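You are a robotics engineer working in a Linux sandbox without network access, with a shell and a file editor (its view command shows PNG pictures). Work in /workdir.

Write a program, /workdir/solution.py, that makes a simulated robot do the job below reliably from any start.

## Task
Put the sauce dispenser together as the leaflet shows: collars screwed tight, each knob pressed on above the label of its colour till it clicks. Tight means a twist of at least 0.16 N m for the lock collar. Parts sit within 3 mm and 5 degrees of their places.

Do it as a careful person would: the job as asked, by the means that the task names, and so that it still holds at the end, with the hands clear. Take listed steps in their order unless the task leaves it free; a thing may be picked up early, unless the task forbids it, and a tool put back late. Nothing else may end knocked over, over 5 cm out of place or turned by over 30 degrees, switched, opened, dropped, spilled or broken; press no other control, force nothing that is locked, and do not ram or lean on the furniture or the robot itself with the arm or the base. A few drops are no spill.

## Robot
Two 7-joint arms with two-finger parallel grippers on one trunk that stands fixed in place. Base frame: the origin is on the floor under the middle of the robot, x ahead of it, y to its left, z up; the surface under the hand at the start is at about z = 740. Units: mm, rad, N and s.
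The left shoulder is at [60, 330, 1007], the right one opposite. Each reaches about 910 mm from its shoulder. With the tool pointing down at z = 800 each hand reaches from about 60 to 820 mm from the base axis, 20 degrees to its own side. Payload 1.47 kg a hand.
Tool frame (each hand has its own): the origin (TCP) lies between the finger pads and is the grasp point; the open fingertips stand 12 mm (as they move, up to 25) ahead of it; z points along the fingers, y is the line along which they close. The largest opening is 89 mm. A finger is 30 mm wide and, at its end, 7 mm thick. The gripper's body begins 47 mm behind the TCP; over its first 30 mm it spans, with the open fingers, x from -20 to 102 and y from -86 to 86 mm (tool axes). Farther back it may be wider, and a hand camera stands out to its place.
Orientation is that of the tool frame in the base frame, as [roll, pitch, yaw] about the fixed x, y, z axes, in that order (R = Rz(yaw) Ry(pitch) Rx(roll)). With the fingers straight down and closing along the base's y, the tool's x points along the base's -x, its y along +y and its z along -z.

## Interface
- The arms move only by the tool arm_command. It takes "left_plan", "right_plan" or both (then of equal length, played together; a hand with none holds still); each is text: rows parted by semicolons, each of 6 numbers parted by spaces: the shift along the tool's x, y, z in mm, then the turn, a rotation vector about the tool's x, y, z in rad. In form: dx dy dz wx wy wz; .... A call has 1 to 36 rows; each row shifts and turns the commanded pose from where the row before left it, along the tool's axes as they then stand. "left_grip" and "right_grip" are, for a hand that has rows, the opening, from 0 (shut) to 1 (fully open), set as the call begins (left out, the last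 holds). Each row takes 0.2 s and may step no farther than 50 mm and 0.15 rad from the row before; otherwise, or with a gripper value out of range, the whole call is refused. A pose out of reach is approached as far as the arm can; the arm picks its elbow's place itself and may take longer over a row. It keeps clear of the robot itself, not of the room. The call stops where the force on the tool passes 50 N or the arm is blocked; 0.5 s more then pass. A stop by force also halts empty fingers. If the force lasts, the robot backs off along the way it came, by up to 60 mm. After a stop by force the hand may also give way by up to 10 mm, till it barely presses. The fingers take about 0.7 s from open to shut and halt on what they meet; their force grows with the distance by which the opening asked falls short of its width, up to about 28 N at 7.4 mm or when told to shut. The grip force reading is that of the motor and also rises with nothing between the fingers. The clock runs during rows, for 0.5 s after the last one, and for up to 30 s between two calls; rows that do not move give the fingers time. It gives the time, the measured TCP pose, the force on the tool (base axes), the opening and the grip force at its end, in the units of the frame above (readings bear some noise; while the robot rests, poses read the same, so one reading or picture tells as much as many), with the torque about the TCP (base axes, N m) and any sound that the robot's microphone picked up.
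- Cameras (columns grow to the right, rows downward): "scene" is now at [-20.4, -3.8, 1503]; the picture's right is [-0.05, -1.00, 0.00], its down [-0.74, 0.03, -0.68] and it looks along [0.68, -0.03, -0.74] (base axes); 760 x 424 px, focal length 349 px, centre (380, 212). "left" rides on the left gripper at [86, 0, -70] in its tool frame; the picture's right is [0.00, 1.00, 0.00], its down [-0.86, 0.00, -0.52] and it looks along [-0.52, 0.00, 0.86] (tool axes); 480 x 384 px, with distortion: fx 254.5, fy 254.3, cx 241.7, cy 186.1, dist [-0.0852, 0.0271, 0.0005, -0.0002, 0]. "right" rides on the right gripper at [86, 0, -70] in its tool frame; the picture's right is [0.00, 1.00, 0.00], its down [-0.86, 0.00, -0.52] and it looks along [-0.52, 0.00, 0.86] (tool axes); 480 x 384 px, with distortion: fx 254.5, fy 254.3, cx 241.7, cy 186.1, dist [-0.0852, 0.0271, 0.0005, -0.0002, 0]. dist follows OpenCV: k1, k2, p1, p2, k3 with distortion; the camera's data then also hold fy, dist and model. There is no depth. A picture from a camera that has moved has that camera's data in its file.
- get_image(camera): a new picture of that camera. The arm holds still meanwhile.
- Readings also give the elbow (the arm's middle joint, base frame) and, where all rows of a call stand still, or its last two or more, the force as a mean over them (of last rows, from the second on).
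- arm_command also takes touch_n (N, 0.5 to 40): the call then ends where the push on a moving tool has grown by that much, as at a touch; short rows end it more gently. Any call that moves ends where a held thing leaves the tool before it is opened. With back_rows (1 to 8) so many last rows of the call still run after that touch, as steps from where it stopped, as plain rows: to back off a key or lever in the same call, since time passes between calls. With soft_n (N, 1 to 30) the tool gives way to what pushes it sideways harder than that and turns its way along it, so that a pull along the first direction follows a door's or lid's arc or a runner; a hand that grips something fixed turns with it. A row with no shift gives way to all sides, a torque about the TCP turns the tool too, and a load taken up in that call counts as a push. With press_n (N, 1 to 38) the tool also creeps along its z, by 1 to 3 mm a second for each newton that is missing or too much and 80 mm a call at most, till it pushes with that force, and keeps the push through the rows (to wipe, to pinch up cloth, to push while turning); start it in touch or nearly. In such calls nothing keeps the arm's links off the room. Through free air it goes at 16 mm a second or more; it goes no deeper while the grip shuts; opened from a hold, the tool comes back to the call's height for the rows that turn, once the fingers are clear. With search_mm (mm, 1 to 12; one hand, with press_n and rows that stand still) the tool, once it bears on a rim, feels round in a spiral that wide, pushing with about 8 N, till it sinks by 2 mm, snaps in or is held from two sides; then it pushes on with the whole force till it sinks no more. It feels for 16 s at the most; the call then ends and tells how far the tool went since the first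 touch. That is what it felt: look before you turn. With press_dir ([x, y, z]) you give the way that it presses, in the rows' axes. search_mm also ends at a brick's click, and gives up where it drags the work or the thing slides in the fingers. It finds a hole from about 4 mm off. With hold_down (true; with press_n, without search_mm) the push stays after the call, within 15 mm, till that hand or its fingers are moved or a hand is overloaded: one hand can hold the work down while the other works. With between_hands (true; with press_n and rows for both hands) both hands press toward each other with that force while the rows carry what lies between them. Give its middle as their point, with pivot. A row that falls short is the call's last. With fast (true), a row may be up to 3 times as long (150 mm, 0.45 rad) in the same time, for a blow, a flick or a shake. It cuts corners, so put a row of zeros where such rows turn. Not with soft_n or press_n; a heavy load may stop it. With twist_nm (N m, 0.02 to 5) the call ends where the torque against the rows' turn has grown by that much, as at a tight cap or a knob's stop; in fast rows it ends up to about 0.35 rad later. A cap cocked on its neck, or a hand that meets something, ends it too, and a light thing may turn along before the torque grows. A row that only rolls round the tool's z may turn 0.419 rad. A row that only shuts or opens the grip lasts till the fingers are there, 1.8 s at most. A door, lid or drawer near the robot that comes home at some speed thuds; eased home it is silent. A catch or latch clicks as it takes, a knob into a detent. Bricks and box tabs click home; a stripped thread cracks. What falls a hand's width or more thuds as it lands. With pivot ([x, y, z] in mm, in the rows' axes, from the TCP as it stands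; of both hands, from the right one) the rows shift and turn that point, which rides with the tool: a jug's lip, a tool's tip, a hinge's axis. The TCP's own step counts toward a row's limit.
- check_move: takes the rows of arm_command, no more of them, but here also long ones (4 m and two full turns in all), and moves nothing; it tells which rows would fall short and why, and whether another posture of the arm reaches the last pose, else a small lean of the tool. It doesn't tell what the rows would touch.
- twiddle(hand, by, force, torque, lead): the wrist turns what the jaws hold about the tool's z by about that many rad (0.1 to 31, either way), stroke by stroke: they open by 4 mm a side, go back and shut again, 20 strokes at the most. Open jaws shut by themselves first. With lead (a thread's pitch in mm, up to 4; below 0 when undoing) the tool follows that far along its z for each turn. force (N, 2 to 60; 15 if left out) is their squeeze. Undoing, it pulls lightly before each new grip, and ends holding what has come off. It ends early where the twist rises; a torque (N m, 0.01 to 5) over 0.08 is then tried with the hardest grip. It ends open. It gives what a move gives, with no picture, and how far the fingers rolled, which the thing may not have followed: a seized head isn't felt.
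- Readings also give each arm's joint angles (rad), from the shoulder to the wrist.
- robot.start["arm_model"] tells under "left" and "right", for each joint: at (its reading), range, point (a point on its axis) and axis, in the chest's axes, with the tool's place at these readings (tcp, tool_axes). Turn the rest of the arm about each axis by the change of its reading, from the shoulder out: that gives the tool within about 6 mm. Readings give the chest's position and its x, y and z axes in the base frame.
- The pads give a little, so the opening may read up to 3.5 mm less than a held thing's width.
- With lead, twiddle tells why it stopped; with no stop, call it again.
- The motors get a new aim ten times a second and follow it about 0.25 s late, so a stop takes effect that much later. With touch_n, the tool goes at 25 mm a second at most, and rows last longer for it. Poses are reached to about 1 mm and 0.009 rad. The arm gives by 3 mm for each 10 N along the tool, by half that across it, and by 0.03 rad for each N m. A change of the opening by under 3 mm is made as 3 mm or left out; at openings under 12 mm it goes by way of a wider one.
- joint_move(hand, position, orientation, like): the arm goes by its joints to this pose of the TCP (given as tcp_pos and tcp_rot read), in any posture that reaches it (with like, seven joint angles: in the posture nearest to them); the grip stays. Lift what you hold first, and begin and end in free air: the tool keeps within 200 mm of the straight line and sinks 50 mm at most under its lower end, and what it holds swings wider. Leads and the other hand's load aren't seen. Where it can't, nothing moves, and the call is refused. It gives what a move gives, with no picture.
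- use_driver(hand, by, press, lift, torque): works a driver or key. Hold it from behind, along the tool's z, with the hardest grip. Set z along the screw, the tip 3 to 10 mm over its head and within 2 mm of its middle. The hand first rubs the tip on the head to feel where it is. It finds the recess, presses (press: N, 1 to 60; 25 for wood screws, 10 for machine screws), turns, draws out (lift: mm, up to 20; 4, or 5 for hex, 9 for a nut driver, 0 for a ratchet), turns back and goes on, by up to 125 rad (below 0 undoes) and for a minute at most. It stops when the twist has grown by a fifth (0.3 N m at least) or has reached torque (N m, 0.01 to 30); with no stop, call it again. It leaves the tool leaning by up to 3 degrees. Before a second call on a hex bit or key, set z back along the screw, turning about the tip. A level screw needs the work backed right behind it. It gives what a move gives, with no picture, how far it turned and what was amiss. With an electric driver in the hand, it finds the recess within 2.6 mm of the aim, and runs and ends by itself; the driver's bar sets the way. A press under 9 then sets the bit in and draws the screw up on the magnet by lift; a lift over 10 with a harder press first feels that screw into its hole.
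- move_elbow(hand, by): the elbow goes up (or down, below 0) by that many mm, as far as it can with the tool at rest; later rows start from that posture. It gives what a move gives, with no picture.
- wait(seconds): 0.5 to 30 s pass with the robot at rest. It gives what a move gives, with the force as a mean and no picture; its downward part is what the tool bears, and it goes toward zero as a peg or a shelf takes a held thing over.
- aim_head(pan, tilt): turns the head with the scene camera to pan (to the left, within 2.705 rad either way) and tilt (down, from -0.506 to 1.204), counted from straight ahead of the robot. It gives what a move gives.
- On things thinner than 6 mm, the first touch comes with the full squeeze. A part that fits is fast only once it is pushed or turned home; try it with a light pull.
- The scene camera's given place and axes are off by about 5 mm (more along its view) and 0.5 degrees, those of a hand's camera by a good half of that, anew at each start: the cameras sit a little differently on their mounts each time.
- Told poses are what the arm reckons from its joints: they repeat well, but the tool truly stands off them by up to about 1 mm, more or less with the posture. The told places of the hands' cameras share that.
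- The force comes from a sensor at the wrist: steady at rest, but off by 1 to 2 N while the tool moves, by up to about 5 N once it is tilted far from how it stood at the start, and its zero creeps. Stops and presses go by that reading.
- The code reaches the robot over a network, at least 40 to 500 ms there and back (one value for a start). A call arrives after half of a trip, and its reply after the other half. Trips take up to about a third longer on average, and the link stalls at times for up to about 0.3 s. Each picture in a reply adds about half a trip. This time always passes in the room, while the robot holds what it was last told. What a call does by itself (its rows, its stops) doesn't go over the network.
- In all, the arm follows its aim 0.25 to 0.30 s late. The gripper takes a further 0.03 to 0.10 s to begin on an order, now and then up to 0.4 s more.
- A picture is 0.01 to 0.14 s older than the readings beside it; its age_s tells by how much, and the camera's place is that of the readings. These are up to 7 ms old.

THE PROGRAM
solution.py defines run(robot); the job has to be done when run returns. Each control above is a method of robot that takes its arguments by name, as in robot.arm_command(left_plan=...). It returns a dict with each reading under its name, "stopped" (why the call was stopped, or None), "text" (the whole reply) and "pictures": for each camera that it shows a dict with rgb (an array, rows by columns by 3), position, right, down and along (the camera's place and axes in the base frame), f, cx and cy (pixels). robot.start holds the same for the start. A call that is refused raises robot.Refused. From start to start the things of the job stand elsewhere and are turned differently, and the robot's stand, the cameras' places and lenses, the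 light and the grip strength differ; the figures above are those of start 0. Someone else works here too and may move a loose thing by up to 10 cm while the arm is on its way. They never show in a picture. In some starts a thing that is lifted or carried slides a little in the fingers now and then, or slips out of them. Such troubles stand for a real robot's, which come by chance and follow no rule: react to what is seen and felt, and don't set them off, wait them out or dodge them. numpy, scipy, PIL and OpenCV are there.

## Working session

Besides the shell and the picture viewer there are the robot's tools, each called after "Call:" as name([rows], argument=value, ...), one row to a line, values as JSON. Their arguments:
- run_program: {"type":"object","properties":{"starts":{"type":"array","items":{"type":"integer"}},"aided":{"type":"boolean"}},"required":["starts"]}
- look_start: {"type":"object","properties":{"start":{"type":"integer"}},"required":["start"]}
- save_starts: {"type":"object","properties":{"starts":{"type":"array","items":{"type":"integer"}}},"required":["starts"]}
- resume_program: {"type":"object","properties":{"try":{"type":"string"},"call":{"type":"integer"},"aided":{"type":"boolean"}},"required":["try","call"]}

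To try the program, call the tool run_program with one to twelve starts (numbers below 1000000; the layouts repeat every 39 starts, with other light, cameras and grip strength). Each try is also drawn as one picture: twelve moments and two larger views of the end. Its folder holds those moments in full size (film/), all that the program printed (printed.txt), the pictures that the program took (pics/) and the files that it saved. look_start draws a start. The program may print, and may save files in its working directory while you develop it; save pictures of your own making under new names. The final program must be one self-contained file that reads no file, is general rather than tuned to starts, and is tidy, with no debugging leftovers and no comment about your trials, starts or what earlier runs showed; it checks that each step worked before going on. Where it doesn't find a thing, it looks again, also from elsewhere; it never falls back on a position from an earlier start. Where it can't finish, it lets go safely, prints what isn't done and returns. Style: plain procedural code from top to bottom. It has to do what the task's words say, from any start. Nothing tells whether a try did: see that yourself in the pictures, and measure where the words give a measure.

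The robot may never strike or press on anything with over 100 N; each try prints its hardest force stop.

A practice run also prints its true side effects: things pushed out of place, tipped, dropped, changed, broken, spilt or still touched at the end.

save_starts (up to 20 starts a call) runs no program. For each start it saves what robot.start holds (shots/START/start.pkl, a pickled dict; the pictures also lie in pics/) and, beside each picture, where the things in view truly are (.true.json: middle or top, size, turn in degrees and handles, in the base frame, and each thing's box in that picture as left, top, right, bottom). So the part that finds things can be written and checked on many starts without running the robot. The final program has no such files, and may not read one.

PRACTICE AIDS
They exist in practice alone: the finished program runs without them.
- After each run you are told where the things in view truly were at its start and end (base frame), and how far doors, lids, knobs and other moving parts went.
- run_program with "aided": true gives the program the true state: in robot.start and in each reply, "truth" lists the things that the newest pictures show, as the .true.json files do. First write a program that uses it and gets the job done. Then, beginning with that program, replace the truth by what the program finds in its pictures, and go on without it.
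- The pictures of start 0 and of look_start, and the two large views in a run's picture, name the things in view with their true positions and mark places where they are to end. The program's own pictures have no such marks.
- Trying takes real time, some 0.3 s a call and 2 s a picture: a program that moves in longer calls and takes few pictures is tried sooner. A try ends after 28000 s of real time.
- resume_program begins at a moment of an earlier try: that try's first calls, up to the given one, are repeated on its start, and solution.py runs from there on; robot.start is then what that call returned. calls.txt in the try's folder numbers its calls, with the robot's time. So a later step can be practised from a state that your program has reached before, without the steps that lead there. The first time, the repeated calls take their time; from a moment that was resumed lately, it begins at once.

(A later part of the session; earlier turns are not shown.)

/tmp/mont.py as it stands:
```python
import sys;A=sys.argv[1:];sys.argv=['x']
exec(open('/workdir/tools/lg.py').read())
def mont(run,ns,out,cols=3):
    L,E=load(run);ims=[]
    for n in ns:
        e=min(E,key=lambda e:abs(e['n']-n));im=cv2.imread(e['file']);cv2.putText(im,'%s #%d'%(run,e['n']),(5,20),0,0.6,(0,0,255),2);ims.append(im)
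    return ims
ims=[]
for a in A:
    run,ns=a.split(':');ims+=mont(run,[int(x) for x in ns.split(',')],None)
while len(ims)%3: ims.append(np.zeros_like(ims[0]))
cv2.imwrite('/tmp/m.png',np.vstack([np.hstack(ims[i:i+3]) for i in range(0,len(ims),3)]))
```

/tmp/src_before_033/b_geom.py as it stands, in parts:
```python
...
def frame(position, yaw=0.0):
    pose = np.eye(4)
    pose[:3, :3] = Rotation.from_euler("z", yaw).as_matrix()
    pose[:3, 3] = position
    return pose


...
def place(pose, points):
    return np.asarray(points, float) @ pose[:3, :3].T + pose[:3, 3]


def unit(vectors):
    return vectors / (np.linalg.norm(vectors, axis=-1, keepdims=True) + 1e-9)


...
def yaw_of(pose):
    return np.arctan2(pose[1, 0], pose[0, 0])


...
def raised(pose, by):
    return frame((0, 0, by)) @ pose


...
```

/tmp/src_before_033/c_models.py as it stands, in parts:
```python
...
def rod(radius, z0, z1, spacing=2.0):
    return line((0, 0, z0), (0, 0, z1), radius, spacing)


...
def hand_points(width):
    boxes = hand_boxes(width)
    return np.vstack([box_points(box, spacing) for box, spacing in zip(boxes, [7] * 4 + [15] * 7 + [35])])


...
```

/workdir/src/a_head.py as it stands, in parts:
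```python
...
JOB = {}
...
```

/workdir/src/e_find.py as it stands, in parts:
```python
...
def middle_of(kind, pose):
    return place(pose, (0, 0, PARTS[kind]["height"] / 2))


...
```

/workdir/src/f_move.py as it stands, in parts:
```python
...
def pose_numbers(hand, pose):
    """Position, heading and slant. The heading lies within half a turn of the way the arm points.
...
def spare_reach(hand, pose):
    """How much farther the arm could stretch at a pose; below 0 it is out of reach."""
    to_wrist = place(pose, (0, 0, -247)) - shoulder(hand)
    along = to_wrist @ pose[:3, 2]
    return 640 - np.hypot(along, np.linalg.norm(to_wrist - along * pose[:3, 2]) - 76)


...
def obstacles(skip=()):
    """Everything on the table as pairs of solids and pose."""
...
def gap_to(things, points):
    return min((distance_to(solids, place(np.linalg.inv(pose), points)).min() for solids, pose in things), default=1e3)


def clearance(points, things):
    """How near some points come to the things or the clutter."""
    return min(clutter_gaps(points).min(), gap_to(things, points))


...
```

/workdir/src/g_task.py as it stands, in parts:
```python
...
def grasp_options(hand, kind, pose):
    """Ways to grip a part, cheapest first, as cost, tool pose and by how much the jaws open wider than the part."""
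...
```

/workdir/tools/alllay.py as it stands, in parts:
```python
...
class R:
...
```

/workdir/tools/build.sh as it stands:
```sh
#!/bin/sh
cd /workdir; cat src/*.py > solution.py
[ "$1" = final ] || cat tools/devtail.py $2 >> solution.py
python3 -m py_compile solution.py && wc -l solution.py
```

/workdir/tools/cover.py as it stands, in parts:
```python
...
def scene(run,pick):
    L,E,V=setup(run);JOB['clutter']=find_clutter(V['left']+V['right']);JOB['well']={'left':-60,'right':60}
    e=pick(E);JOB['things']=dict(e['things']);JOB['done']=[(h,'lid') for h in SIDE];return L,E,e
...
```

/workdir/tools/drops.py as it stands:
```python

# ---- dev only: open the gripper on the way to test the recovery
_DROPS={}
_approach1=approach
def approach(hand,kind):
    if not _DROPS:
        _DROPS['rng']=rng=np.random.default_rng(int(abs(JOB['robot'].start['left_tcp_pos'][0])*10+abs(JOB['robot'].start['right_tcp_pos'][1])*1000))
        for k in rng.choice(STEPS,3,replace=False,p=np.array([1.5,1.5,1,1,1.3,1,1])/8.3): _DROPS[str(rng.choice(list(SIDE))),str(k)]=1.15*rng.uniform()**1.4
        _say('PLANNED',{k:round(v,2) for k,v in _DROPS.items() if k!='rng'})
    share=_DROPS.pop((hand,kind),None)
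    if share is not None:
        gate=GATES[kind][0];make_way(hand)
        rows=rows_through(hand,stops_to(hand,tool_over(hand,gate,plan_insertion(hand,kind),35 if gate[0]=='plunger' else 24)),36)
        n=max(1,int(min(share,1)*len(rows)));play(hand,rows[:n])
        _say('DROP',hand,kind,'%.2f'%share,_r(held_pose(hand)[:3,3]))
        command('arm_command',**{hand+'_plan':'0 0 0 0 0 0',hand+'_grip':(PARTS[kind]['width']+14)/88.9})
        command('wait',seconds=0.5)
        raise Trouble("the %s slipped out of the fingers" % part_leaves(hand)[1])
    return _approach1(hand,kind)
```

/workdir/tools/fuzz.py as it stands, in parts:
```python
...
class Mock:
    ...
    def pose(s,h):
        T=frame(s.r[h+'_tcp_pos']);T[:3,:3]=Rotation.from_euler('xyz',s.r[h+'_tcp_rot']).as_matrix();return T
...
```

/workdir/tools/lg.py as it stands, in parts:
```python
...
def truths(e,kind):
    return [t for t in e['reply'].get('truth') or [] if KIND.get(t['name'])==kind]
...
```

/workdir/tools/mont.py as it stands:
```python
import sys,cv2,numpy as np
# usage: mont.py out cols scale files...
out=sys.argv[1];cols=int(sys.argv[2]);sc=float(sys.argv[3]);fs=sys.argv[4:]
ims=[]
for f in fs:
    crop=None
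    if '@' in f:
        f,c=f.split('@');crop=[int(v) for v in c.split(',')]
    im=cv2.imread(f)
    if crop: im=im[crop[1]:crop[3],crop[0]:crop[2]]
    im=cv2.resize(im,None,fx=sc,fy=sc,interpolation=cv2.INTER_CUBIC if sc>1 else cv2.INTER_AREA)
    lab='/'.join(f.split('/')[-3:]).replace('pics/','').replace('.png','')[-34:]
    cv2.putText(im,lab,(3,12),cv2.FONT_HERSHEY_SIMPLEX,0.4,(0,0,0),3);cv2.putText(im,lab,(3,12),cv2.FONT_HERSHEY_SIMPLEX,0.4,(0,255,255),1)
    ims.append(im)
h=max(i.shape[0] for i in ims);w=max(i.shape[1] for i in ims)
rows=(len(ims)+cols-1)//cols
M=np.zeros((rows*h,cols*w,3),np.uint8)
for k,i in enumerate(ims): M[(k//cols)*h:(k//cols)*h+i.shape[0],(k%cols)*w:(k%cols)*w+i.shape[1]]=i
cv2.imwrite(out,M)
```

```bash
cd /workdir; cat > /tmp/t6.py <<'EOF'
import sys;sys.argv=['x'];exec(open('tools/cover.py').read().split("if __name__=='__main__':\n    if")[0])
def main():
    key=('right','ball');L,E,e=scene('032_start146',lambda E:[e for e in E if e['n']<=202][-1])
    JOB['failed_grips']={key:[]};pose=JOB['things'][key]=frame((822,-182,740))
    O=grasp_options('right','ball',pose);print(len(O))
    things=obstacles(skip=[key]);R=[]
    for c,tool,sp in O:
        P=place(tool,hand_points(15.9+sp));g=[gap_to([t],P) for t in things];i=int(np.argmin(g))
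        if P[:,2].min()>740.5: R.append((round(g[i],1),i,P[:,2].min().round(1),pose_numbers('right',tool),spare_reach('right',raised(tool,40)).round()))
    for r in sorted(R,key=lambda r:-r[0])[:6]: print(r)
    for run,n in (('026_start66',None),('029_start128',None),('032_start153',None)):
        import re
        n=int(re.search(r'#(\d+) TROUBLE.*no room to grip the (\w+)',open('runs/%s/log.txt'%run).read())[1])
        L,E,e=scene(run,lambda E:[e for e in E if e['n']<=n][-1]);key=e['stage'][0][1:];pose=JOB['things'][key]
        print(run,n,e['n'],key,middle_of(key[1],pose),'body',JOB['things']['','body'][:3,3],yaw_of(JOB['things']['','body']),[(t['centre'],t['tilt']) for t in truths(e,key[1])])
        things=obstacles(skip=[key]);core=place(pose,rod(0,0,95,8)[:,:3]);way=unit(pose[:3,2]*(1,1,0))
        print(' now',clearance(core,things))
        for length in (-160,-100,-40,40,100,160):
            path=np.linspace(0,length,9)[:,None,None]*way
            print('  ',length,'%.1f %.1f'%(clearance(np.vstack(core+path),things),clearance(core+path[-1]+(0,0,40),things)))
main()
EOF
python3 /tmp/t6.py; python3 /tmp/mont.py 026_start66:333 029_start128:440 027_start75:332
```

```text
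708
(np.float64(-3.9), 22, np.float64(741.4), array([ 817.4 , -182.05,  770.56,    0.01,    0.01,   -0.55]), np.float64(60.0))
(np.float64(-4.3), 22, np.float64(741.0), array([ 817.4 , -182.05,  770.56,    0.01,    0.01,   -0.55]), np.float64(60.0))
(np.float64(-5.1), 22, np.float64(741.0), array([ 817.47, -181.23,  770.56,   -0.17,   -0.09,   -0.54]), np.float64(54.0))
(np.float64(-5.2), 22, np.float64(743.4), array([ 820.81, -182.01,  772.65,    0.01,    0.01,   -0.55]), np.float64(56.0))
(np.float64(-5.5), 22, np.float64(741.0), array([ 817.49, -182.88,  770.56,    0.19,    0.1 ,   -0.54]), np.float64(62.0))
(np.float64(-5.5), 22, np.float64(743.1), array([ 820.81, -182.01,  772.65,    0.01,    0.01,   -0.55]), np.float64(56.0))
026_start66 456 456 ('left', 'plunger') [610.42 159.36 749.69] body [628.23  21.74 738.28] -1.509821998501167 [([653.0, 191.0, 754.0], 95), ([713.0, -188.0, 791.0], 0)]
 now 4.798967075870507
   -160 4.8 31.7
   -100 4.8 12.5
   -40 4.8 12.5
   40 4.7 17.3
   100 4.7 21.0
   160 4.7 58.1
029_start128 396 396 ('left', 'plunger') [605.31 121.08 753.73] body [635.   -30.59 741.9 ] -1.5679230684384766 [([606.0, 121.0, 756.0], 91), ([707.0, -239.0, 791.0], 0)]
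 now 4.86494260083771
   -160 -2.6 43.8
   -100 -2.4 40.0
   -40 -2.6 29.1
   40 2.6 5.1
   100 2.1 6.6
   160 2.6 48.6
032_start153 297 297 ('right', 'plunger') [546.71 -92.91 749.94] body [580.93   2.44 739.19] -2.9828266596745276 [([639.0, 10.0, 874.0], 0), ([547.0, -93.0, 750.0], 95)]
 now 10.683248370833184
   -160 10.7 36.9
   -100 10.7 27.1
   -40 10.7 17.2
   40 5.7 5.7
   100 5.7 5.7
   160 5.7 43.3
```

```bash
cd /workdir; tools/build.sh final; (timeout 400 python3 tools/fuzz.py 11 200 2>&1 | tail -5) & timeout 400 python3 tools/fuzz.py 12 200 2>&1 | tail -5; wait; awk 'length>120' solution.py; tools/build.sh dev tools/drops.py
```

```text
2105 solution.py
11 14 380 11 []
12 14 409 11 []
13 14 424 9 []
14 14 399 9 []
15 14 397 7 []
12 14 409 11 []
13 14 424 9 []
14 14 399 9 []
15 14 397 7 []
16 14 421 11 []
2208 solution.py
```

Call:
run_program(starts=[148,151,153,155,157,158,159,160,161,162,163,164], aided=true)

```text
start 148: the program ran to its end; ended at 939 s after 592 calls; force stops 0; side effects: none; picture: runs/033_start148/film.png
truly, at the start (base frame, mm): sauce dispenser middle [608.0, -37.0, 784.0], turned 169.0 degrees; spout lid middle [711.0, 268.0, 777.0], turned -90.0 degrees; pump barrel middle [790.0, 134.0, 799.0], turned 109.0 degrees; valve ball middle [454.0, 300.0, 748.0], turned -140.0 degrees; pump spring middle [615.0, 150.0, 764.0], turned -90.0 degrees; pump plunger middle [685.0, 155.0, 791.0], turned -90.0 degrees; spout lid middle [712.0, -328.0, 777.0], turned -93.0 degrees; pump barrel middle [767.0, -218.0, 799.0], turned -93.0 degrees; valve ball middle [491.0, -276.0, 748.0], turned -129.0 degrees; pump spring middle [653.0, -231.0, 764.0], turned 96.0 degrees; pump plunger middle [556.0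, -224.0, 791.0], turned -44.0 degrees; lock collar middle [555.0, 242.0, 752.0], turned 17.0 degrees; red pump knob middle [546.0, 393.0, 751.0], turned 78.0 degrees; lock collar middle [573.0, -293.0, 752.0], turned -161.0 degrees; yellow pump knob middle [579.0, -352.0, 755.0], turned -93.0 degrees; second pump tray middle [674.0, -282.0, 753.0], turned -93.0 degrees
truly, at the end (base frame, mm): sauce dispenser middle [561.0, -10.0, 784.0], turned 168.0 degrees; spout lid middle [623.0, -8.0, 854.0], turned 167.0 degrees; pump barrel middle [620.0, -21.0, 812.0], turned 77.0 degrees; pump plunger middle [620.0, -21.0, 874.0], turned 60.0 degrees; spout lid middle [506.0, 17.0, 854.0], turned 167.0 degrees; pump barrel middle [504.0, 4.0, 812.0], turned -13.0 degrees; pump plunger middle [504.0, 5.0, 874.0], turned -25.0 degrees; lock collar middle [620.0, -21.0, 864.0], turned 71.0 degrees; red pump knob middle [620.0, -21.0, 924.0], turned 97.0 degrees; lock collar middle [504.0, 4.0, 864.0], turned 76.0 degrees; yellow pump knob middle [504.0, 5.0, 924.0], turned -149.0 degrees; red napkin middle [623.0, -545.0, 765.0], its own corners [[570.0, -453.0, 746.0], [570.0, -598.0, 747.0], [650.0, -637.0, 789.0], [684.0, -457.0, 746.0]], 35% lying open; cane basket middle [595.0, -528.0, 760.0], turned -90.0 degrees; teal t-shirt middle [758.0, 459.0, 788.0], its own corners (two of the hem, then the upper outer ends) [[766.0, 365.0, 748.0], [739.0, 469.0, 746.0], [887.0, 378.0, 756.0], [698.0, 390.0, 745.0]], the middle of its top edge [790.0, 569.0, 749.0], 12% lying open; laundry basket middle [780.0, 467.0, 782.0], turned -90.0 degrees; second pump tray middle [674.0, -282.0, 753.0], turned -93.0 degrees
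yellow pump: the barrel slipped out of the fingers
red pump: the ball slipped out of the fingers
red pump: the spring is not where it was
red pump: the plunger slipped out of the fingers
The dispenser is assembled.
done 14 of 14, 592 calls, sim 939 s, real 1692 s

start 151: the program ran to its end; ended at 1102 s after 646 calls; force stops 0; side effects: none; picture: runs/033_start151/film.png
truly, at the start (base frame, mm): sauce dispenser middle [580.0, -112.0, 784.0], turned 10.0 degrees; spout lid middle [661.0, 218.0, 777.0], turned -90.0 degrees; pump barrel middle [710.0, 105.0, 799.0], turned -90.0 degrees; valve ball middle [472.0, 240.0, 748.0], turned -77.0 degrees; pump spring middle [548.0, 130.0, 764.0], turned 123.0 degrees; pump plunger middle [607.0, 129.0, 791.0], turned 118.0 degrees; spout lid middle [661.0, -378.0, 777.0], turned -90.0 degrees; pump barrel middle [710.0, -265.0, 799.0], turned -90.0 degrees; valve ball middle [493.0, -314.0, 752.0], turned 86.0 degrees; pump spring middle [515.0, -245.0, 764.0], turned -81.0 degrees; pump plunger middle [581.0, -276.0, 791.0], turned -71.0 degrees; lock collar middle [536.0, 196.0, 752.0], turned 175.0 degrees; red pump knob middle [407.0, 194.0, 751.0], turned -66.0 degrees; lock collar middle [560.0, -350.0, 752.0], turned -90.0 degrees; yellow pump knob middle [539.0, -418.0, 755.0], turned -7.0 degrees; first pump tray middle [620.0, 175.0, 753.0], turned -90.0 degrees
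truly, at the end (base frame, mm): sauce dispenser middle [580.0, -112.0, 784.0], turned 10.0 degrees; spout lid middle [524.0, -136.0, 854.0], turned 9.0 degrees; pump barrel middle [522.0, -123.0, 812.0], turned 11.0 degrees; pump plunger middle [523.0, -123.0, 874.0], turned 98.0 degrees; spout lid middle [641.0, -116.0, 854.0], turned 8.0 degrees; pump barrel middle [640.0, -102.0, 812.0], turned 8.0 degrees; pump plunger middle [640.0, -102.0, 874.0], turned -48.0 degrees; lock collar middle [522.0, -123.0, 864.0], turned -89.0 degrees; red pump knob middle [523.0, -123.0, 924.0], turned -86.0 degrees; lock collar middle [640.0, -102.0, 864.0], turned 28.0 degrees; yellow pump knob middle [640.0, -102.0, 924.0], turned -27.0 degrees; teal t-shirt middle [708.0, 409.0, 788.0], its own corners (two of the hem, then the upper outer ends) [[716.0, 315.0, 748.0], [689.0, 419.0, 746.0], [837.0, 328.0, 756.0], [648.0, 340.0, 745.0]], the middle of its top edge [740.0, 519.0, 749.0], 12% lying open; red napkin middle [573.0, -595.0, 765.0], its own corners [[520.0, -503.0, 746.0], [520.0, -648.0, 747.0], [600.0, -687.0, 789.0], [634.0, -507.0, 746.0]], 35% lying open; cane basket middle [545.0, -578.0, 760.0], turned -90.0 degrees; laundry basket middle [730.0, 417.0, 782.0], turned -90.0 degrees; second pump tray middle [620.0, -335.0, 753.0], turned -90.0 degrees
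red pump: the barrel slipped out of the fingers
red pump: there is no room to grip the barrel
red pump: the ball slipped out of the fingers
yellow pump: the spring slipped out of the fingers
The dispenser is assembled.
done 14 of 14, 646 calls, sim 1102 s, real 1976 s

start 153: the program ran to its end; ended at 1154 s after 616 calls; force stops 0; side effects: none; picture: runs/033_start153/film.png
truly, at the start (base frame, mm): sauce dispenser middle [580.0, 1.0, 784.0], turned -171.0 degrees; spout lid middle [711.0, 318.0, 777.0], turned -90.0 degrees; pump barrel middle [760.0, 205.0, 799.0], turned -90.0 degrees; valve ball middle [476.0, 324.0, 748.0], turned 80.0 degrees; pump spring middle [518.0, 161.0, 760.0], turned -53.0 degrees; pump plunger middle [685.0, 205.0, 791.0], turned -90.0 degrees; spout lid middle [711.0, -278.0, 777.0], turned -90.0 degrees; pump barrel middle [760.0, -165.0, 799.0], turned -90.0 degrees; valve ball middle [556.0, -277.0, 752.0], turned -111.0 degrees; pump spring middle [557.0, -149.0, 764.0], turned 0.0 degrees; pump plunger middle [685.0, -165.0, 791.0], turned -90.0 degrees; lock collar middle [563.0, 464.0, 748.0], turned 54.0 degrees; red pump knob middle [482.0, 274.0, 751.0], turned -91.0 degrees; lock collar middle [610.0, -250.0, 752.0], turned -90.0 degrees; yellow pump knob middle [488.0, -269.0, 751.0], turned -129.0 degrees; second pump tray middle [670.0, -235.0, 753.0], turned -90.0 degrees
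truly, at the end (base frame, mm): sauce dispenser middle [580.0, 1.0, 784.0], turned -171.0 degrees; spout lid middle [638.0, 25.0, 854.0], turned -171.0 degrees; pump barrel middle [640.0, 12.0, 812.0], turned -170.0 degrees; pump plunger middle [641.0, 12.0, 874.0], turned -110.0 degrees; spout lid middle [519.0, 7.0, 854.0], turned -171.0 degrees; pump barrel middle [522.0, -6.0, 812.0], turned -81.0 degrees; pump plunger middle [522.0, -6.0, 874.0], turned 143.0 degrees; lock collar middle [640.0, 12.0, 864.0], turned 77.0 degrees; red pump knob middle [641.0, 12.0, 924.0], turned -112.0 degrees; lock collar middle [522.0, -6.0, 864.0], turned -61.0 degrees; yellow pump knob middle [522.0, -6.0, 924.0], turned -105.0 degrees; red napkin middle [623.0, -495.0, 765.0], its own corners [[570.0, -403.0, 746.0], [570.0, -548.0, 747.0], [650.0, -587.0, 789.0], [684.0, -407.0, 746.0]], 35% lying open; cane basket middle [595.0, -478.0, 760.0], turned -90.0 degrees; teal t-shirt middle [758.0, 509.0, 788.0], its own corners (two of the hem, then the upper outer ends) [[766.0, 415.0, 748.0], [739.0, 519.0, 746.0], [887.0, 428.0, 756.0], [698.0, 440.0, 745.0]], the middle of its top edge [790.0, 619.0, 749.0], 12% lying open; laundry basket middle [780.0, 517.0, 782.0], turned -90.0 degrees; first pump tray middle [670.0, 275.0, 753.0], turned -90.0 degrees
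red pump: the barrel slipped out of the fingers
yellow pump: the plunger slipped out of the fingers
yellow pump: the jaws did not close on the plunger
red pump: the collar slipped out of the fingers
The dispenser is assembled.
done 14 of 14, 616 calls, sim 1154 s, real 2128 s

start 155: the program ran to its end; ended at 1404 s after 657 calls; force stops 0; side effects: none; picture: runs/033_start155/film.png
truly, at the start (base frame, mm): sauce dispenser middle [572.0, -48.0, 784.0], turned 1.0 degrees; spout lid middle [661.0, 268.0, 777.0], turned -90.0 degrees; pump barrel middle [710.0, 155.0, 799.0], turned -90.0 degrees; valve ball middle [538.0, 384.0, 748.0], turned 92.0 degrees; pump spring middle [565.0, 150.0, 764.0], turned -90.0 degrees; pump plunger middle [635.0, 155.0, 791.0], turned -90.0 degrees; spout lid middle [661.0, -328.0, 777.0], turned -90.0 degrees; pump barrel middle [710.0, -215.0, 799.0], turned -90.0 degrees; valve ball middle [507.0, -384.0, 752.0], turned -159.0 degrees; pump spring middle [588.0, -205.0, 764.0], turned 95.0 degrees; pump plunger middle [638.0, -159.0, 787.0], turned 110.0 degrees; lock collar middle [431.0, 309.0, 748.0], turned 74.0 degrees; red pump knob middle [436.0, 215.0, 751.0], turned -4.0 degrees; lock collar middle [439.0, -318.0, 748.0], turned -94.0 degrees; yellow pump knob middle [446.0, -378.0, 751.0], turned -91.0 degrees; second pump tray middle [620.0, -285.0, 753.0], turned -90.0 degrees
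truly, at the end (base frame, mm): sauce dispenser middle [572.0, -48.0, 784.0], turned 1.0 degrees; spout lid middle [513.0, -64.0, 854.0], turned 1.0 degrees; pump barrel middle [514.0, -49.0, 812.0], turned -179.0 degrees; pump plunger middle [514.0, -49.0, 874.0], turned -120.0 degrees; spout lid middle [633.0, -61.0, 854.0], turned 2.0 degrees; pump barrel middle [632.0, -47.0, 812.0], turned 91.0 degrees; pump plunger middle [606.0, -140.0, 750.0], turned -77.0 degrees; lock collar middle [431.0, 309.0, 748.0], turned 74.0 degrees; red pump knob middle [436.0, 215.0, 751.0], turned -4.0 degrees; lock collar middle [439.0, -318.0, 748.0], turned -94.0 degrees; yellow pump knob middle [446.0, -378.0, 751.0], turned -91.0 degrees; teal t-shirt middle [708.0, 459.0, 788.0], its own corners (two of the hem, then the upper outer ends) [[716.0, 365.0, 748.0], [689.0, 469.0, 746.0], [837.0, 378.0, 756.0], [648.0, 390.0, 745.0]], the middle of its top edge [740.0, 569.0, 749.0], 12% lying open; red napkin middle [573.0, -545.0, 765.0], its own corners [[520.0, -453.0, 746.0], [520.0, -598.0, 747.0], [600.0, -637.0, 789.0], [634.0, -457.0, 746.0]], 35% lying open; cane basket middle [545.0, -528.0, 760.0], turned -90.0 degrees; laundry basket middle [730.0, 467.0, 782.0], turned -90.0 degrees; second pump tray middle [620.0, -285.0, 753.0], turned -90.0 degrees
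yellow pump: the barrel slipped out of the fingers
red pump: the spring slipped out of the fingers
yellow pump: the plunger slipped out of the fingers
yellow pump: there is no room to grip the plunger
yellow pump: there is no room to grip the plunger
yellow pump: there is no room to grip the plunger
yellow pump: there is no room to grip the plunger
yellow pump: there is no room to grip the plunger
yellow pump: there is no room to grip the plunger
yellow pump: there is no room to grip the plunger
yellow pump: there is no room to grip the plunger
yellow pump: there is no room to grip the plunger
Stopped: the plunger of the yellow pump could not be fitted
Not done: plunger (right hand), collar (left hand), collar (right hand), knob (left hand), knob (right hand)
done 9 of 14, 657 calls, sim 1404 s, real 2646 s

start 157: the program ran to its end; ended at 1859 s after 1070 calls; force stops 0; side effects: none; picture: runs/033_start157/film.png
truly, at the start (base frame, mm): sauce dispenser middle [532.0, -30.0, 784.0], turned -142.0 degrees; spout lid middle [667.0, 270.0, 777.0], turned -91.0 degrees; pump barrel middle [714.0, 156.0, 799.0], turned -91.0 degrees; valve ball middle [559.0, 282.0, 752.0], turned -112.0 degrees; pump spring middle [591.0, 153.0, 764.0], turned 138.0 degrees; pump plunger middle [639.0, 158.0, 791.0], turned -91.0 degrees; spout lid middle [661.0, -328.0, 777.0], turned -90.0 degrees; pump barrel middle [710.0, -215.0, 799.0], turned -90.0 degrees; valve ball middle [443.0, -264.0, 748.0], turned -43.0 degrees; pump spring middle [581.0, -194.0, 764.0], turned -68.0 degrees; pump plunger middle [635.0, -215.0, 791.0], turned -90.0 degrees; lock collar middle [452.0, 396.0, 748.0], turned -123.0 degrees; red pump knob middle [398.0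, 266.0, 751.0], turned 177.0 degrees; lock collar middle [439.0, -370.0, 748.0], turned 92.0 degrees; yellow pump knob middle [541.0, -278.0, 755.0], turned 176.0 degrees; second pump tray middle [620.0, -285.0, 753.0], turned -90.0 degrees
truly, at the end (base frame, mm): sauce dispenser middle [532.0, -30.0, 784.0], turned -142.0 degrees; spout lid middle [571.0, 18.0, 854.0], turned -144.0 degrees; pump barrel middle [580.0, 6.0, 812.0], turned -144.0 degrees; pump plunger middle [581.0, 5.0, 874.0], turned -102.0 degrees; spout lid middle [477.0, -55.0, 854.0], turned -143.0 degrees; pump barrel middle [485.0, -66.0, 812.0], turned -142.0 degrees; pump plunger middle [486.0, -65.0, 874.0], turned -81.0 degrees; lock collar middle [580.0, 6.0, 864.0], turned 72.0 degrees; red pump knob middle [581.0, 5.0, 924.0], turned 12.0 degrees; lock collar middle [485.0, -66.0, 864.0], turned 65.0 degrees; yellow pump knob middle [486.0, -65.0, 924.0], turned 38.0 degrees; teal t-shirt middle [708.0, 459.0, 788.0], its own corners (two of the hem, then the upper outer ends) [[716.0, 365.0, 748.0], [689.0, 469.0, 746.0], [837.0, 378.0, 756.0], [648.0, 390.0, 745.0]], the middle of its top edge [740.0, 569.0, 749.0], 12% lying open; red napkin middle [573.0, -545.0, 765.0], its own corners [[520.0, -453.0, 746.0], [520.0, -598.0, 747.0], [600.0, -637.0, 789.0], [634.0, -457.0, 746.0]], 35% lying open; cane basket middle [545.0, -528.0, 760.0], turned -90.0 degrees; laundry basket middle [730.0, 467.0, 782.0], turned -90.0 degrees; second pump tray middle [620.0, -285.0, 753.0], turned -90.0 degrees
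yellow pump: the lid slipped out of the fingers
yellow pump: the hand met something on its way to the lid
yellow pump: the jaws did not close on the lid
yellow pump: the hand met something on its way to the lid
red pump: the barrel slipped out of the fingers
yellow pump: the spring slipped out of the fingers
yellow pump: the plunger slipped out of the fingers
red pump: the knob slipped out of the fingers
red pump: the knob does not go in
red pump: the knob does not go in
red pump: the knob slipped out of the fingers
red pump: the knob slipped out of the fingers
red pump: the knob is not where it was
yellow pump: the knob slipped out of the fingers
The dispenser is assembled.
done 14 of 14, 1070 calls, sim 1859 s, real 3348 s

start 158: the program ran to its end; ended at 932 s after 593 calls; force stops 0; side effects: none; picture: runs/033_start158/film.png
truly, at the start (base frame, mm): sauce dispenser middle [554.0, -80.0, 784.0], turned -94.0 degrees; spout lid middle [661.0, 218.0, 777.0], turned -90.0 degrees; pump barrel middle [710.0, 105.0, 799.0], turned -90.0 degrees; valve ball middle [412.0, 222.0, 748.0], turned -103.0 degrees; pump spring middle [510.0, 113.0, 764.0], turned -116.0 degrees; pump plunger middle [600.0, 125.0, 791.0], turned -87.0 degrees; spout lid middle [661.0, -378.0, 777.0], turned -90.0 degrees; pump barrel middle [710.0, -265.0, 799.0], turned -90.0 degrees; valve ball middle [508.0, -420.0, 752.0], turned -47.0 degrees; pump spring middle [546.0, -253.0, 764.0], turned 100.0 degrees; pump plunger middle [635.0, -265.0, 791.0], turned -90.0 degrees; lock collar middle [519.0, 182.0, 752.0], turned 173.0 degrees; red pump knob middle [516.0, 326.0, 751.0], turned -127.0 degrees; lock collar middle [508.0, -309.0, 752.0],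 turned 42.0 degrees; yellow pump knob middle [436.0, -361.0, 751.0], turned 76.0 degrees; first pump tray middle [620.0, 175.0, 753.0], turned -90.0 degrees
truly, at the end (base frame, mm): sauce dispenser middle [554.0, -80.0, 784.0], turned -94.0 degrees; spout lid middle [544.0, -19.0, 854.0], turned -95.0 degrees; pump barrel middle [558.0, -20.0, 812.0], turned -95.0 degrees; pump plunger middle [558.0, -20.0, 874.0], turned -107.0 degrees; spout lid middle [537.0, -138.0, 854.0], turned -95.0 degrees; pump barrel middle [551.0, -139.0, 812.0], turned -95.0 degrees; pump plunger middle [551.0, -139.0, 874.0], turned -100.0 degrees; lock collar middle [558.0, -20.0, 864.0], turned -139.0 degrees; red pump knob middle [558.0, -20.0, 924.0], turned -114.0 degrees; lock collar middle [551.0, -139.0, 864.0], turned 61.0 degrees; yellow pump knob middle [551.0, -139.0, 924.0], turned 100.0 degrees; teal t-shirt middle [707.0, 409.0, 788.0], its own corners (two of the hem, then the upper outer ends) [[716.0, 315.0, 748.0], [689.0, 419.0, 746.0], [836.0, 328.0, 756.0], [648.0, 340.0, 745.0]], the middle of its top edge [740.0, 519.0, 749.0], 12% lying open; red napkin middle [573.0, -595.0, 765.0], its own corners [[520.0, -503.0, 746.0], [520.0, -648.0, 747.0], [600.0, -687.0, 789.0], [634.0, -507.0, 746.0]], 35% lying open; cane basket middle [545.0, -578.0, 760.0], turned -90.0 degrees; laundry basket middle [730.0, 417.0, 782.0], turned -90.0 degrees; second pump tray middle [620.0, -335.0, 753.0], turned -90.0 degrees
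yellow pump: the spring slipped out of the fingers
yellow pump: the plunger slipped out of the fingers
yellow pump: the knob slipped out of the fingers
The dispenser is assembled.
done 14 of 14, 593 calls, sim 932 s, real 1718 s

start 159: the program ran to its end; ended at 1152 s after 643 calls; force stops 0; side effects: none; picture: runs/033_start159/film.png
truly, at the start (base frame, mm): sauce dispenser middle [685.0, -82.0, 784.0], turned 166.0 degrees; spout lid middle [725.0, 204.0, 777.0], turned -90.0 degrees; pump barrel middle [774.0, 91.0, 799.0], turned -90.0 degrees; valve ball middle [518.0, 185.0, 748.0], turned -118.0 degrees; pump spring middle [614.0, 99.0, 764.0], turned 2.0 degrees; pump plunger middle [672.0, 72.0, 791.0], turned -55.0 degrees; spout lid middle [714.0, -381.0, 777.0], turned -89.0 degrees; pump barrel middle [762.0, -267.0, 799.0], turned -89.0 degrees; pump spring middle [576.0, -251.0, 764.0], turned 148.0 degrees; pump plunger middle [644.0, -274.0, 791.0], turned -61.0 degrees; lock collar middle [624.0, 176.0, 752.0], turned -90.0 degrees; red pump knob middle [515.0, 135.0, 751.0], turned -161.0 degrees; lock collar middle [490.0, -345.0, 748.0], turned -119.0 degrees; yellow pump knob middle [509.0, -419.0, 751.0], turned -110.0 degrees; cane basket middle [595.0, -578.0, 760.0], turned -90.0 degrees; red napkin middle [623.0, -595.0, 765.0], its own corners [[570.0, -503.0, 746.0], [570.0, -648.0, 747.0], [650.0, -687.0, 789.0], [684.0, -507.0, 746.0]], 35% lying open
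truly, at the end (base frame, mm): sauce dispenser middle [536.0, -43.0, 784.0], turned 165.0 degrees; spout lid middle [598.0, -44.0, 854.0], turned 164.0 degrees; pump barrel middle [594.0, -58.0, 812.0], turned 164.0 degrees; pump plunger middle [594.0, -59.0, 874.0], turned -89.0 degrees; spout lid middle [482.0, -13.0, 854.0], turned 164.0 degrees; pump barrel middle [479.0, -26.0, 812.0], turned -105.0 degrees; lock collar middle [594.0, -58.0, 864.0], turned 179.0 degrees; red pump knob middle [594.0, -59.0, 924.0], turned 152.0 degrees; lock collar middle [479.0, -26.0, 864.0], turned -10.0 degrees; yellow pump knob middle [479.0, -25.0, 924.0], turned 71.0 degrees; red napkin middle [623.0, -595.0, 765.0], its own corners [[570.0, -503.0, 746.0], [570.0, -648.0, 747.0], [650.0, -687.0, 789.0], [684.0, -507.0, 746.0]], 35% lying open; cane basket middle [595.0, -578.0, 760.0], turned -90.0 degrees; teal t-shirt middle [758.0, 409.0, 788.0], its own corners (two of the hem, then the upper outer ends) [[766.0, 315.0, 748.0], [739.0, 419.0, 746.0], [887.0, 328.0, 756.0], [698.0, 340.0, 745.0]], the middle of its top edge [790.0, 519.0, 749.0], 12% lying open; second pump tray middle [673.0, -338.0, 753.0], turned -89.0 degrees; laundry basket middle [780.0, 417.0, 782.0], turned -90.0 degrees
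yellow pump: the ball slipped out of the fingers
yellow pump: the plunger slipped out of the fingers
red pump: the collar slipped out of the fingers
yellow pump: the knob slipped out of the fingers
The dispenser is assembled.
done 14 of 14, 643 calls, sim 1152 s, real 1945 s

start 160: the program ran to its end; ended at 998 s after 559 calls; force stops 0; side effects: none; picture: runs/033_start160/film.png
truly, at the start (base frame, mm): sauce dispenser middle [612.0, 16.0, 784.0], turned -93.0 degrees; spout lid middle [717.0, 318.0, 777.0], turned -92.0 degrees; pump barrel middle [763.0, 203.0, 799.0], turned -92.0 degrees; valve ball middle [590.0, 301.0, 752.0], turned 120.0 degrees; pump spring middle [570.0, 205.0, 764.0], turned 78.0 degrees; pump plunger middle [654.0, 203.0, 791.0], turned -28.0 degrees; spout lid middle [711.0, -278.0, 777.0], turned -90.0 degrees; pump barrel middle [760.0, -165.0, 799.0], turned -90.0 degrees; valve ball middle [514.0, -279.0, 748.0], turned 92.0 degrees; pump spring middle [567.0, -184.0, 764.0], turned -150.0 degrees; pump plunger middle [660.0, -149.0, 791.0], turned -146.0 degrees; lock collar middle [512.0, 253.0, 748.0], turned 47.0 degrees; red pump knob middle [455.0, 357.0, 751.0], turned -107.0 degrees; lock collar middle [496.0, -214.0, 748.0], turned -110.0 degrees; yellow pump knob middle [572.0, -253.0, 755.0], turned -167.0 degrees; first pump tray middle [675.0, 276.0, 753.0], turned -92.0 degrees
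truly, at the end (base frame, mm): sauce dispenser middle [612.0, 16.0, 784.0], turned -93.0 degrees; spout lid middle [601.0, 76.0, 854.0], turned -94.0 degrees; pump barrel middle [617.0, 75.0, 812.0], turned -94.0 degrees; pump plunger middle [618.0, 76.0, 874.0], turned -47.0 degrees; spout lid middle [595.0, -43.0, 854.0], turned -94.0 degrees; pump barrel middle [611.0, -43.0, 812.0], turned -93.0 degrees; pump plunger middle [611.0, -44.0, 874.0], turned -136.0 degrees; lock collar middle [617.0, 75.0, 864.0], turned 37.0 degrees; red pump knob middle [618.0, 76.0, 924.0], turned -139.0 degrees; lock collar middle [611.0, -43.0, 864.0], turned -105.0 degrees; yellow pump knob middle [611.0, -44.0, 924.0], turned -155.0 degrees; red napkin middle [623.0, -495.0, 765.0], its own corners [[570.0, -403.0, 746.0], [570.0, -548.0, 747.0], [650.0, -587.0, 789.0], [684.0, -407.0, 746.0]], 35% lying open; cane basket middle [595.0, -478.0, 760.0], turned -90.0 degrees; teal t-shirt middle [758.0, 509.0, 788.0], its own corners (two of the hem, then the upper outer ends) [[766.0, 415.0, 748.0], [739.0, 519.0, 746.0], [887.0, 428.0, 756.0], [698.0, 440.0, 745.0]], the middle of its top edge [790.0, 619.0, 749.0], 12% lying open; laundry basket middle [780.0, 517.0, 782.0], turned -90.0 degrees; first pump tray middle [675.0, 276.0, 753.0], turned -92.0 degrees
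red pump: the lid slipped out of the fingers
yellow pump: the spring slipped out of the fingers
yellow pump: the collar slipped out of the fingers
The dispenser is assembled.
done 14 of 14, 559 calls, sim 998 s, real 1655 s

start 161: the program ran to its end; ended at 1102 s after 660 calls; force stops 0; side effects: none; picture: runs/033_start161/film.png
truly, at the start (base frame, mm): sauce dispenser middle [671.0, -81.0, 784.0], turned -13.0 degrees; spout lid middle [718.0, 195.0, 777.0], turned -92.0 degrees; pump barrel middle [763.0, 80.0, 799.0], turned -92.0 degrees; valve ball middle [481.0, 251.0, 748.0], turned -28.0 degrees; pump spring middle [645.0, 96.0, 764.0], turned 50.0 degrees; pump plunger middle [688.0, 83.0, 791.0], turned -92.0 degrees; spout lid middle [711.0, -378.0, 777.0], turned -90.0 degrees; pump barrel middle [760.0, -265.0, 799.0], turned -90.0 degrees; valve ball middle [519.0, -347.0, 748.0], turned 17.0 degrees; pump spring middle [513.0, -272.0, 760.0], turned -154.0 degrees; pump plunger middle [596.0, -244.0, 791.0], turned 11.0 degrees; lock collar middle [547.0, 355.0, 748.0], turned -64.0 degrees; red pump knob middle [489.0, 200.0, 751.0], turned -175.0 degrees; lock collar middle [610.0, -350.0, 752.0], turned -90.0 degrees; yellow pump knob middle [580.0, -410.0, 755.0], turned -90.0 degrees; second pump tray middle [670.0, -335.0, 753.0], turned -90.0 degrees
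truly, at the end (base frame, mm): sauce dispenser middle [624.0, -100.0, 784.0], turned -13.0 degrees; spout lid middle [562.0, -101.0, 854.0], turned -14.0 degrees; pump barrel middle [566.0, -87.0, 812.0], turned -104.0 degrees; pump plunger middle [566.0, -87.0, 874.0], turned 106.0 degrees; spout lid middle [679.0, -126.0, 854.0], turned -14.0 degrees; pump barrel middle [683.0, -112.0, 812.0], turned -104.0 degrees; pump plunger middle [684.0, -112.0, 874.0], turned 14.0 degrees; lock collar middle [566.0, -87.0, 864.0], turned 95.0 degrees; red pump knob middle [566.0, -87.0, 924.0], turned 169.0 degrees; lock collar middle [683.0, -112.0, 864.0], turned 9.0 degrees; yellow pump knob middle [684.0, -112.0, 924.0], turned -117.0 degrees; red napkin middle [623.0, -595.0, 765.0], its own corners [[570.0, -503.0, 746.0], [570.0, -648.0, 747.0], [650.0, -687.0, 789.0], [684.0, -507.0, 746.0]], 35% lying open; cane basket middle [595.0, -578.0, 760.0], turned -90.0 degrees; teal t-shirt middle [757.0, 409.0, 788.0], its own corners (two of the hem, then the upper outer ends) [[766.0, 315.0, 748.0], [739.0, 419.0, 746.0], [886.0, 328.0, 756.0], [698.0, 340.0, 745.0]], the middle of its top edge [790.0, 519.0, 749.0], 12% lying open; second pump tray middle [670.0, -335.0, 753.0], turned -90.0 degrees; laundry basket middle [780.0, 417.0, 782.0], turned -90.0 degrees
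yellow pump: the barrel slipped out of the fingers
red pump: the plunger slipped out of the fingers
red pump: the jaws did not close on the plunger
red pump: the knob is not where it was
red pump: the knob slipped out of the fingers
The dispenser is assembled.
done 14 of 14, 660 calls, sim 1102 s, real 2019 s

start 162: the program ran to its end; ended at 1017 s after 614 calls; force stops 0; side effects: none; picture: runs/033_start162/film.png
truly, at the start (base frame, mm): sauce dispenser middle [672.0, 9.0, 784.0], turned -10.0 degrees; spout lid middle [711.0, 318.0, 777.0], turned -90.0 degrees; pump barrel middle [760.0, 205.0, 799.0], turned -90.0 degrees; valve ball middle [544.0, 292.0, 752.0], turned -37.0 degrees; pump spring middle [595.0, 220.0, 764.0], turned -72.0 degrees; pump plunger middle [692.0, 149.0, 787.0], turned 19.0 degrees; spout lid middle [711.0, -278.0, 777.0], turned -90.0 degrees; pump barrel middle [760.0, -165.0, 799.0], turned -90.0 degrees; valve ball middle [517.0, -239.0, 748.0], turned -143.0 degrees; pump spring middle [594.0, -161.0, 764.0], turned 73.0 degrees; pump plunger middle [692.0, -110.0, 787.0], turned 101.0 degrees; lock collar middle [487.0, 247.0, 748.0], turned 19.0 degrees; red pump knob middle [465.0, 318.0, 751.0], turned 176.0 degrees; lock collar middle [610.0, -250.0, 752.0], turned -90.0 degrees; yellow pump knob middle [511.0, -322.0, 751.0], turned -9.0 degrees; second pump tray middle [670.0, -235.0, 753.0], turned -90.0 degrees
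truly, at the end (base frame, mm): sauce dispenser middle [566.0, 18.0, 784.0], turned -10.0 degrees; spout lid middle [505.0, 14.0, 854.0], turned -11.0 degrees; pump barrel middle [508.0, 27.0, 812.0], turned -101.0 degrees; pump plunger middle [507.0, 26.0, 874.0], turned -8.0 degrees; spout lid middle [623.0, -6.0, 854.0], turned -11.0 degrees; pump barrel middle [626.0, 8.0, 812.0], turned -11.0 degrees; pump plunger middle [626.0, 8.0, 874.0], turned 110.0 degrees; lock collar middle [508.0, 27.0, 864.0], turned 10.0 degrees; red pump knob middle [507.0, 26.0, 924.0], turned 136.0 degrees; lock collar middle [626.0, 8.0, 864.0], turned 75.0 degrees; yellow pump knob middle [626.0, 8.0, 924.0], turned 29.0 degrees; red napkin middle [623.0, -495.0, 765.0], its own corners [[570.0, -403.0, 746.0], [570.0, -548.0, 747.0], [650.0, -587.0, 789.0], [684.0, -407.0, 746.0]], 35% lying open; cane basket middle [595.0, -478.0, 760.0], turned -90.0 degrees; teal t-shirt middle [758.0, 509.0, 788.0], its own corners (two of the hem, then the upper outer ends) [[766.0, 415.0, 748.0], [739.0, 519.0, 746.0], [887.0, 428.0, 756.0], [698.0, 440.0, 745.0]], the middle of its top edge [790.0, 619.0, 749.0], 12% lying open; laundry basket middle [780.0, 517.0, 782.0], turned -90.0 degrees; first pump tray middle [670.0, 275.0, 753.0], turned -90.0 degrees
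yellow pump: the spring slipped out of the fingers
yellow pump: the plunger slipped out of the fingers
yellow pump: the plunger slipped out of the fingers
yellow pump: the knob slipped out of the fingers
The dispenser is assembled.
done 14 of 14, 614 calls, sim 1017 s, real 1826 s

start 163: the program ran to its end; ended at 1075 s after 600 calls; force stops 0; side effects: none; picture: runs/033_start163/film.png
truly, at the start (base frame, mm): sauce dispenser middle [562.0, -29.0, 784.0], turned 145.0 degrees; spout lid middle [661.0, 268.0, 777.0], turned -90.0 degrees; pump barrel middle [710.0, 155.0, 799.0], turned -90.0 degrees; valve ball middle [470.0, 354.0, 748.0], turned 92.0 degrees; pump spring middle [576.0, 163.0, 764.0], turned 106.0 degrees; pump plunger middle [635.0, 155.0, 791.0], turned -90.0 degrees; spout lid middle [661.0, -328.0, 777.0], turned -90.0 degrees; pump barrel middle [710.0, -215.0, 799.0], turned -90.0 degrees; valve ball middle [462.0, -340.0, 748.0], turned 111.0 degrees; pump spring middle [565.0, -210.0, 764.0], turned -90.0 degrees; pump plunger middle [500.0, -191.0, 791.0], turned -75.0 degrees; lock collar middle [534.0, 376.0, 748.0], turned -1.0 degrees; red pump knob middle [399.0, 367.0, 751.0], turned 129.0 degrees; lock collar middle [516.0, -257.0, 752.0], turned 5.0 degrees; yellow pump knob middle [530.0, -360.0, 755.0], turned -90.0 degrees; first pump tray middle [620.0, 225.0, 753.0], turned -90.0 degrees
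truly, at the end (base frame, mm): sauce dispenser middle [539.0, -33.0, 784.0], turned 144.0 degrees; spout lid middle [596.0, -56.0, 854.0], turned 143.0 degrees; pump barrel middle [588.0, -67.0, 812.0], turned -37.0 degrees; pump plunger middle [589.0, -67.0, 874.0], turned -117.0 degrees; spout lid middle [499.0, 14.0, 854.0], turned 143.0 degrees; pump barrel middle [490.0, 3.0, 812.0], turned -37.0 degrees; pump plunger middle [490.0, 4.0, 874.0], turned -54.0 degrees; lock collar middle [588.0, -67.0, 864.0], turned 4.0 degrees; red pump knob middle [589.0, -67.0, 924.0], turned 92.0 degrees; lock collar middle [490.0, 3.0, 864.0], turned -103.0 degrees; yellow pump knob middle [490.0, 4.0, 924.0], turned -141.0 degrees; teal t-shirt middle [708.0, 459.0, 788.0], its own corners (two of the hem, then the upper outer ends) [[716.0, 365.0, 748.0], [689.0, 469.0, 746.0], [837.0, 378.0, 756.0], [648.0, 390.0, 745.0]], the middle of its top edge [740.0, 569.0, 749.0], 12% lying open; red napkin middle [573.0, -545.0, 765.0], its own corners [[520.0, -453.0, 746.0], [520.0, -598.0, 747.0], [600.0, -637.0, 789.0], [634.0, -457.0, 746.0]], 35% lying open; cane basket middle [545.0, -528.0, 760.0], turned -90.0 degrees; laundry basket middle [730.0, 467.0, 782.0], turned -90.0 degrees; second pump tray middle [620.0, -285.0, 753.0], turned -90.0 degrees
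red pump: the ball slipped out of the fingers
yellow pump: the collar slipped out of the fingers
yellow pump: the knob slipped out of the fingers
The dispenser is assembled.
done 14 of 14, 600 calls, sim 1074 s, real 1887 s

start 164: the program ran to its end; ended at 899 s after 524 calls; force stops 0; side effects: none; picture: runs/033_start164/film.png
truly, at the start (base frame, mm): sauce dispenser middle [640.0, 67.0, 784.0], turned 11.0 degrees; spout lid middle [761.0, 368.0, 777.0], turned -90.0 degrees; pump barrel middle [810.0, 255.0, 799.0], turned -90.0 degrees; valve ball middle [596.0, 479.0, 748.0], turned 58.0 degrees; pump spring middle [599.0, 256.0, 764.0], turned 119.0 degrees; pump plunger middle [668.0, 231.0, 791.0], turned -155.0 degrees; spout lid middle [761.0, -228.0, 777.0], turned -90.0 degrees; pump barrel middle [769.0, -125.0, 799.0], turned 14.0 degrees; valve ball middle [593.0, -214.0, 752.0], turned -78.0 degrees; pump spring middle [632.0, -138.0, 764.0], turned -29.0 degrees; pump plunger middle [566.0, -97.0, 787.0], turned 12.0 degrees; lock collar middle [533.0, 432.0, 748.0], turned -88.0 degrees; red pump knob middle [546.0, 345.0, 751.0], turned 59.0 degrees; lock collar middle [660.0, -200.0, 752.0], turned -90.0 degrees; yellow pump knob middle [545.0, -166.0, 751.0], turned -112.0 degrees; first pump tray middle [720.0, 325.0, 753.0], turned -90.0 degrees
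truly, at the end (base frame, mm): sauce dispenser middle [552.0, 23.0, 784.0], turned 12.0 degrees; spout lid middle [496.0, -3.0, 854.0], turned 10.0 degrees; pump barrel middle [493.0, 11.0, 812.0], turned -80.0 degrees; pump plunger middle [493.0, 11.0, 874.0], turned 171.0 degrees; spout lid middle [613.0, 22.0, 854.0], turned 10.0 degrees; pump barrel middle [611.0, 35.0, 812.0], turned 10.0 degrees; pump plunger middle [611.0, 35.0, 874.0], turned 56.0 degrees; lock collar middle [493.0, 11.0, 864.0], turned 0.0 degrees; red pump knob middle [493.0, 11.0, 924.0], turned 26.0 degrees; lock collar middle [611.0, 35.0, 864.0], turned -40.0 degrees; yellow pump knob middle [611.0, 35.0, 924.0], turned -101.0 degrees; red napkin middle [673.0, -445.0, 765.0], its own corners [[620.0, -353.0, 746.0], [620.0, -498.0, 747.0], [700.0, -538.0, 789.0], [734.0, -357.0, 746.0]], 35% lying open; cane basket middle [645.0, -428.0, 760.0], turned -90.0 degrees; teal t-shirt middle [808.0, 559.0, 788.0], its own corners (two of the hem, then the upper outer ends) [[816.0, 465.0, 748.0], [789.0, 569.0, 746.0], [937.0, 478.0, 756.0], [748.0, 490.0, 745.0]], the middle of its top edge [840.0, 669.0, 749.0], 12% lying open; first pump tray middle [720.0, 325.0, 753.0], turned -90.0 degrees; laundry basket middle [830.0, 567.0, 782.0], turned -90.0 degrees
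red pump: the lid slipped out of the fingers
yellow pump: the spring slipped out of the fingers
yellow pump: the plunger slipped out of the fingers
The dispenser is assembled.
done 14 of 14, 524 calls, sim 899 s, real 1571 s
```

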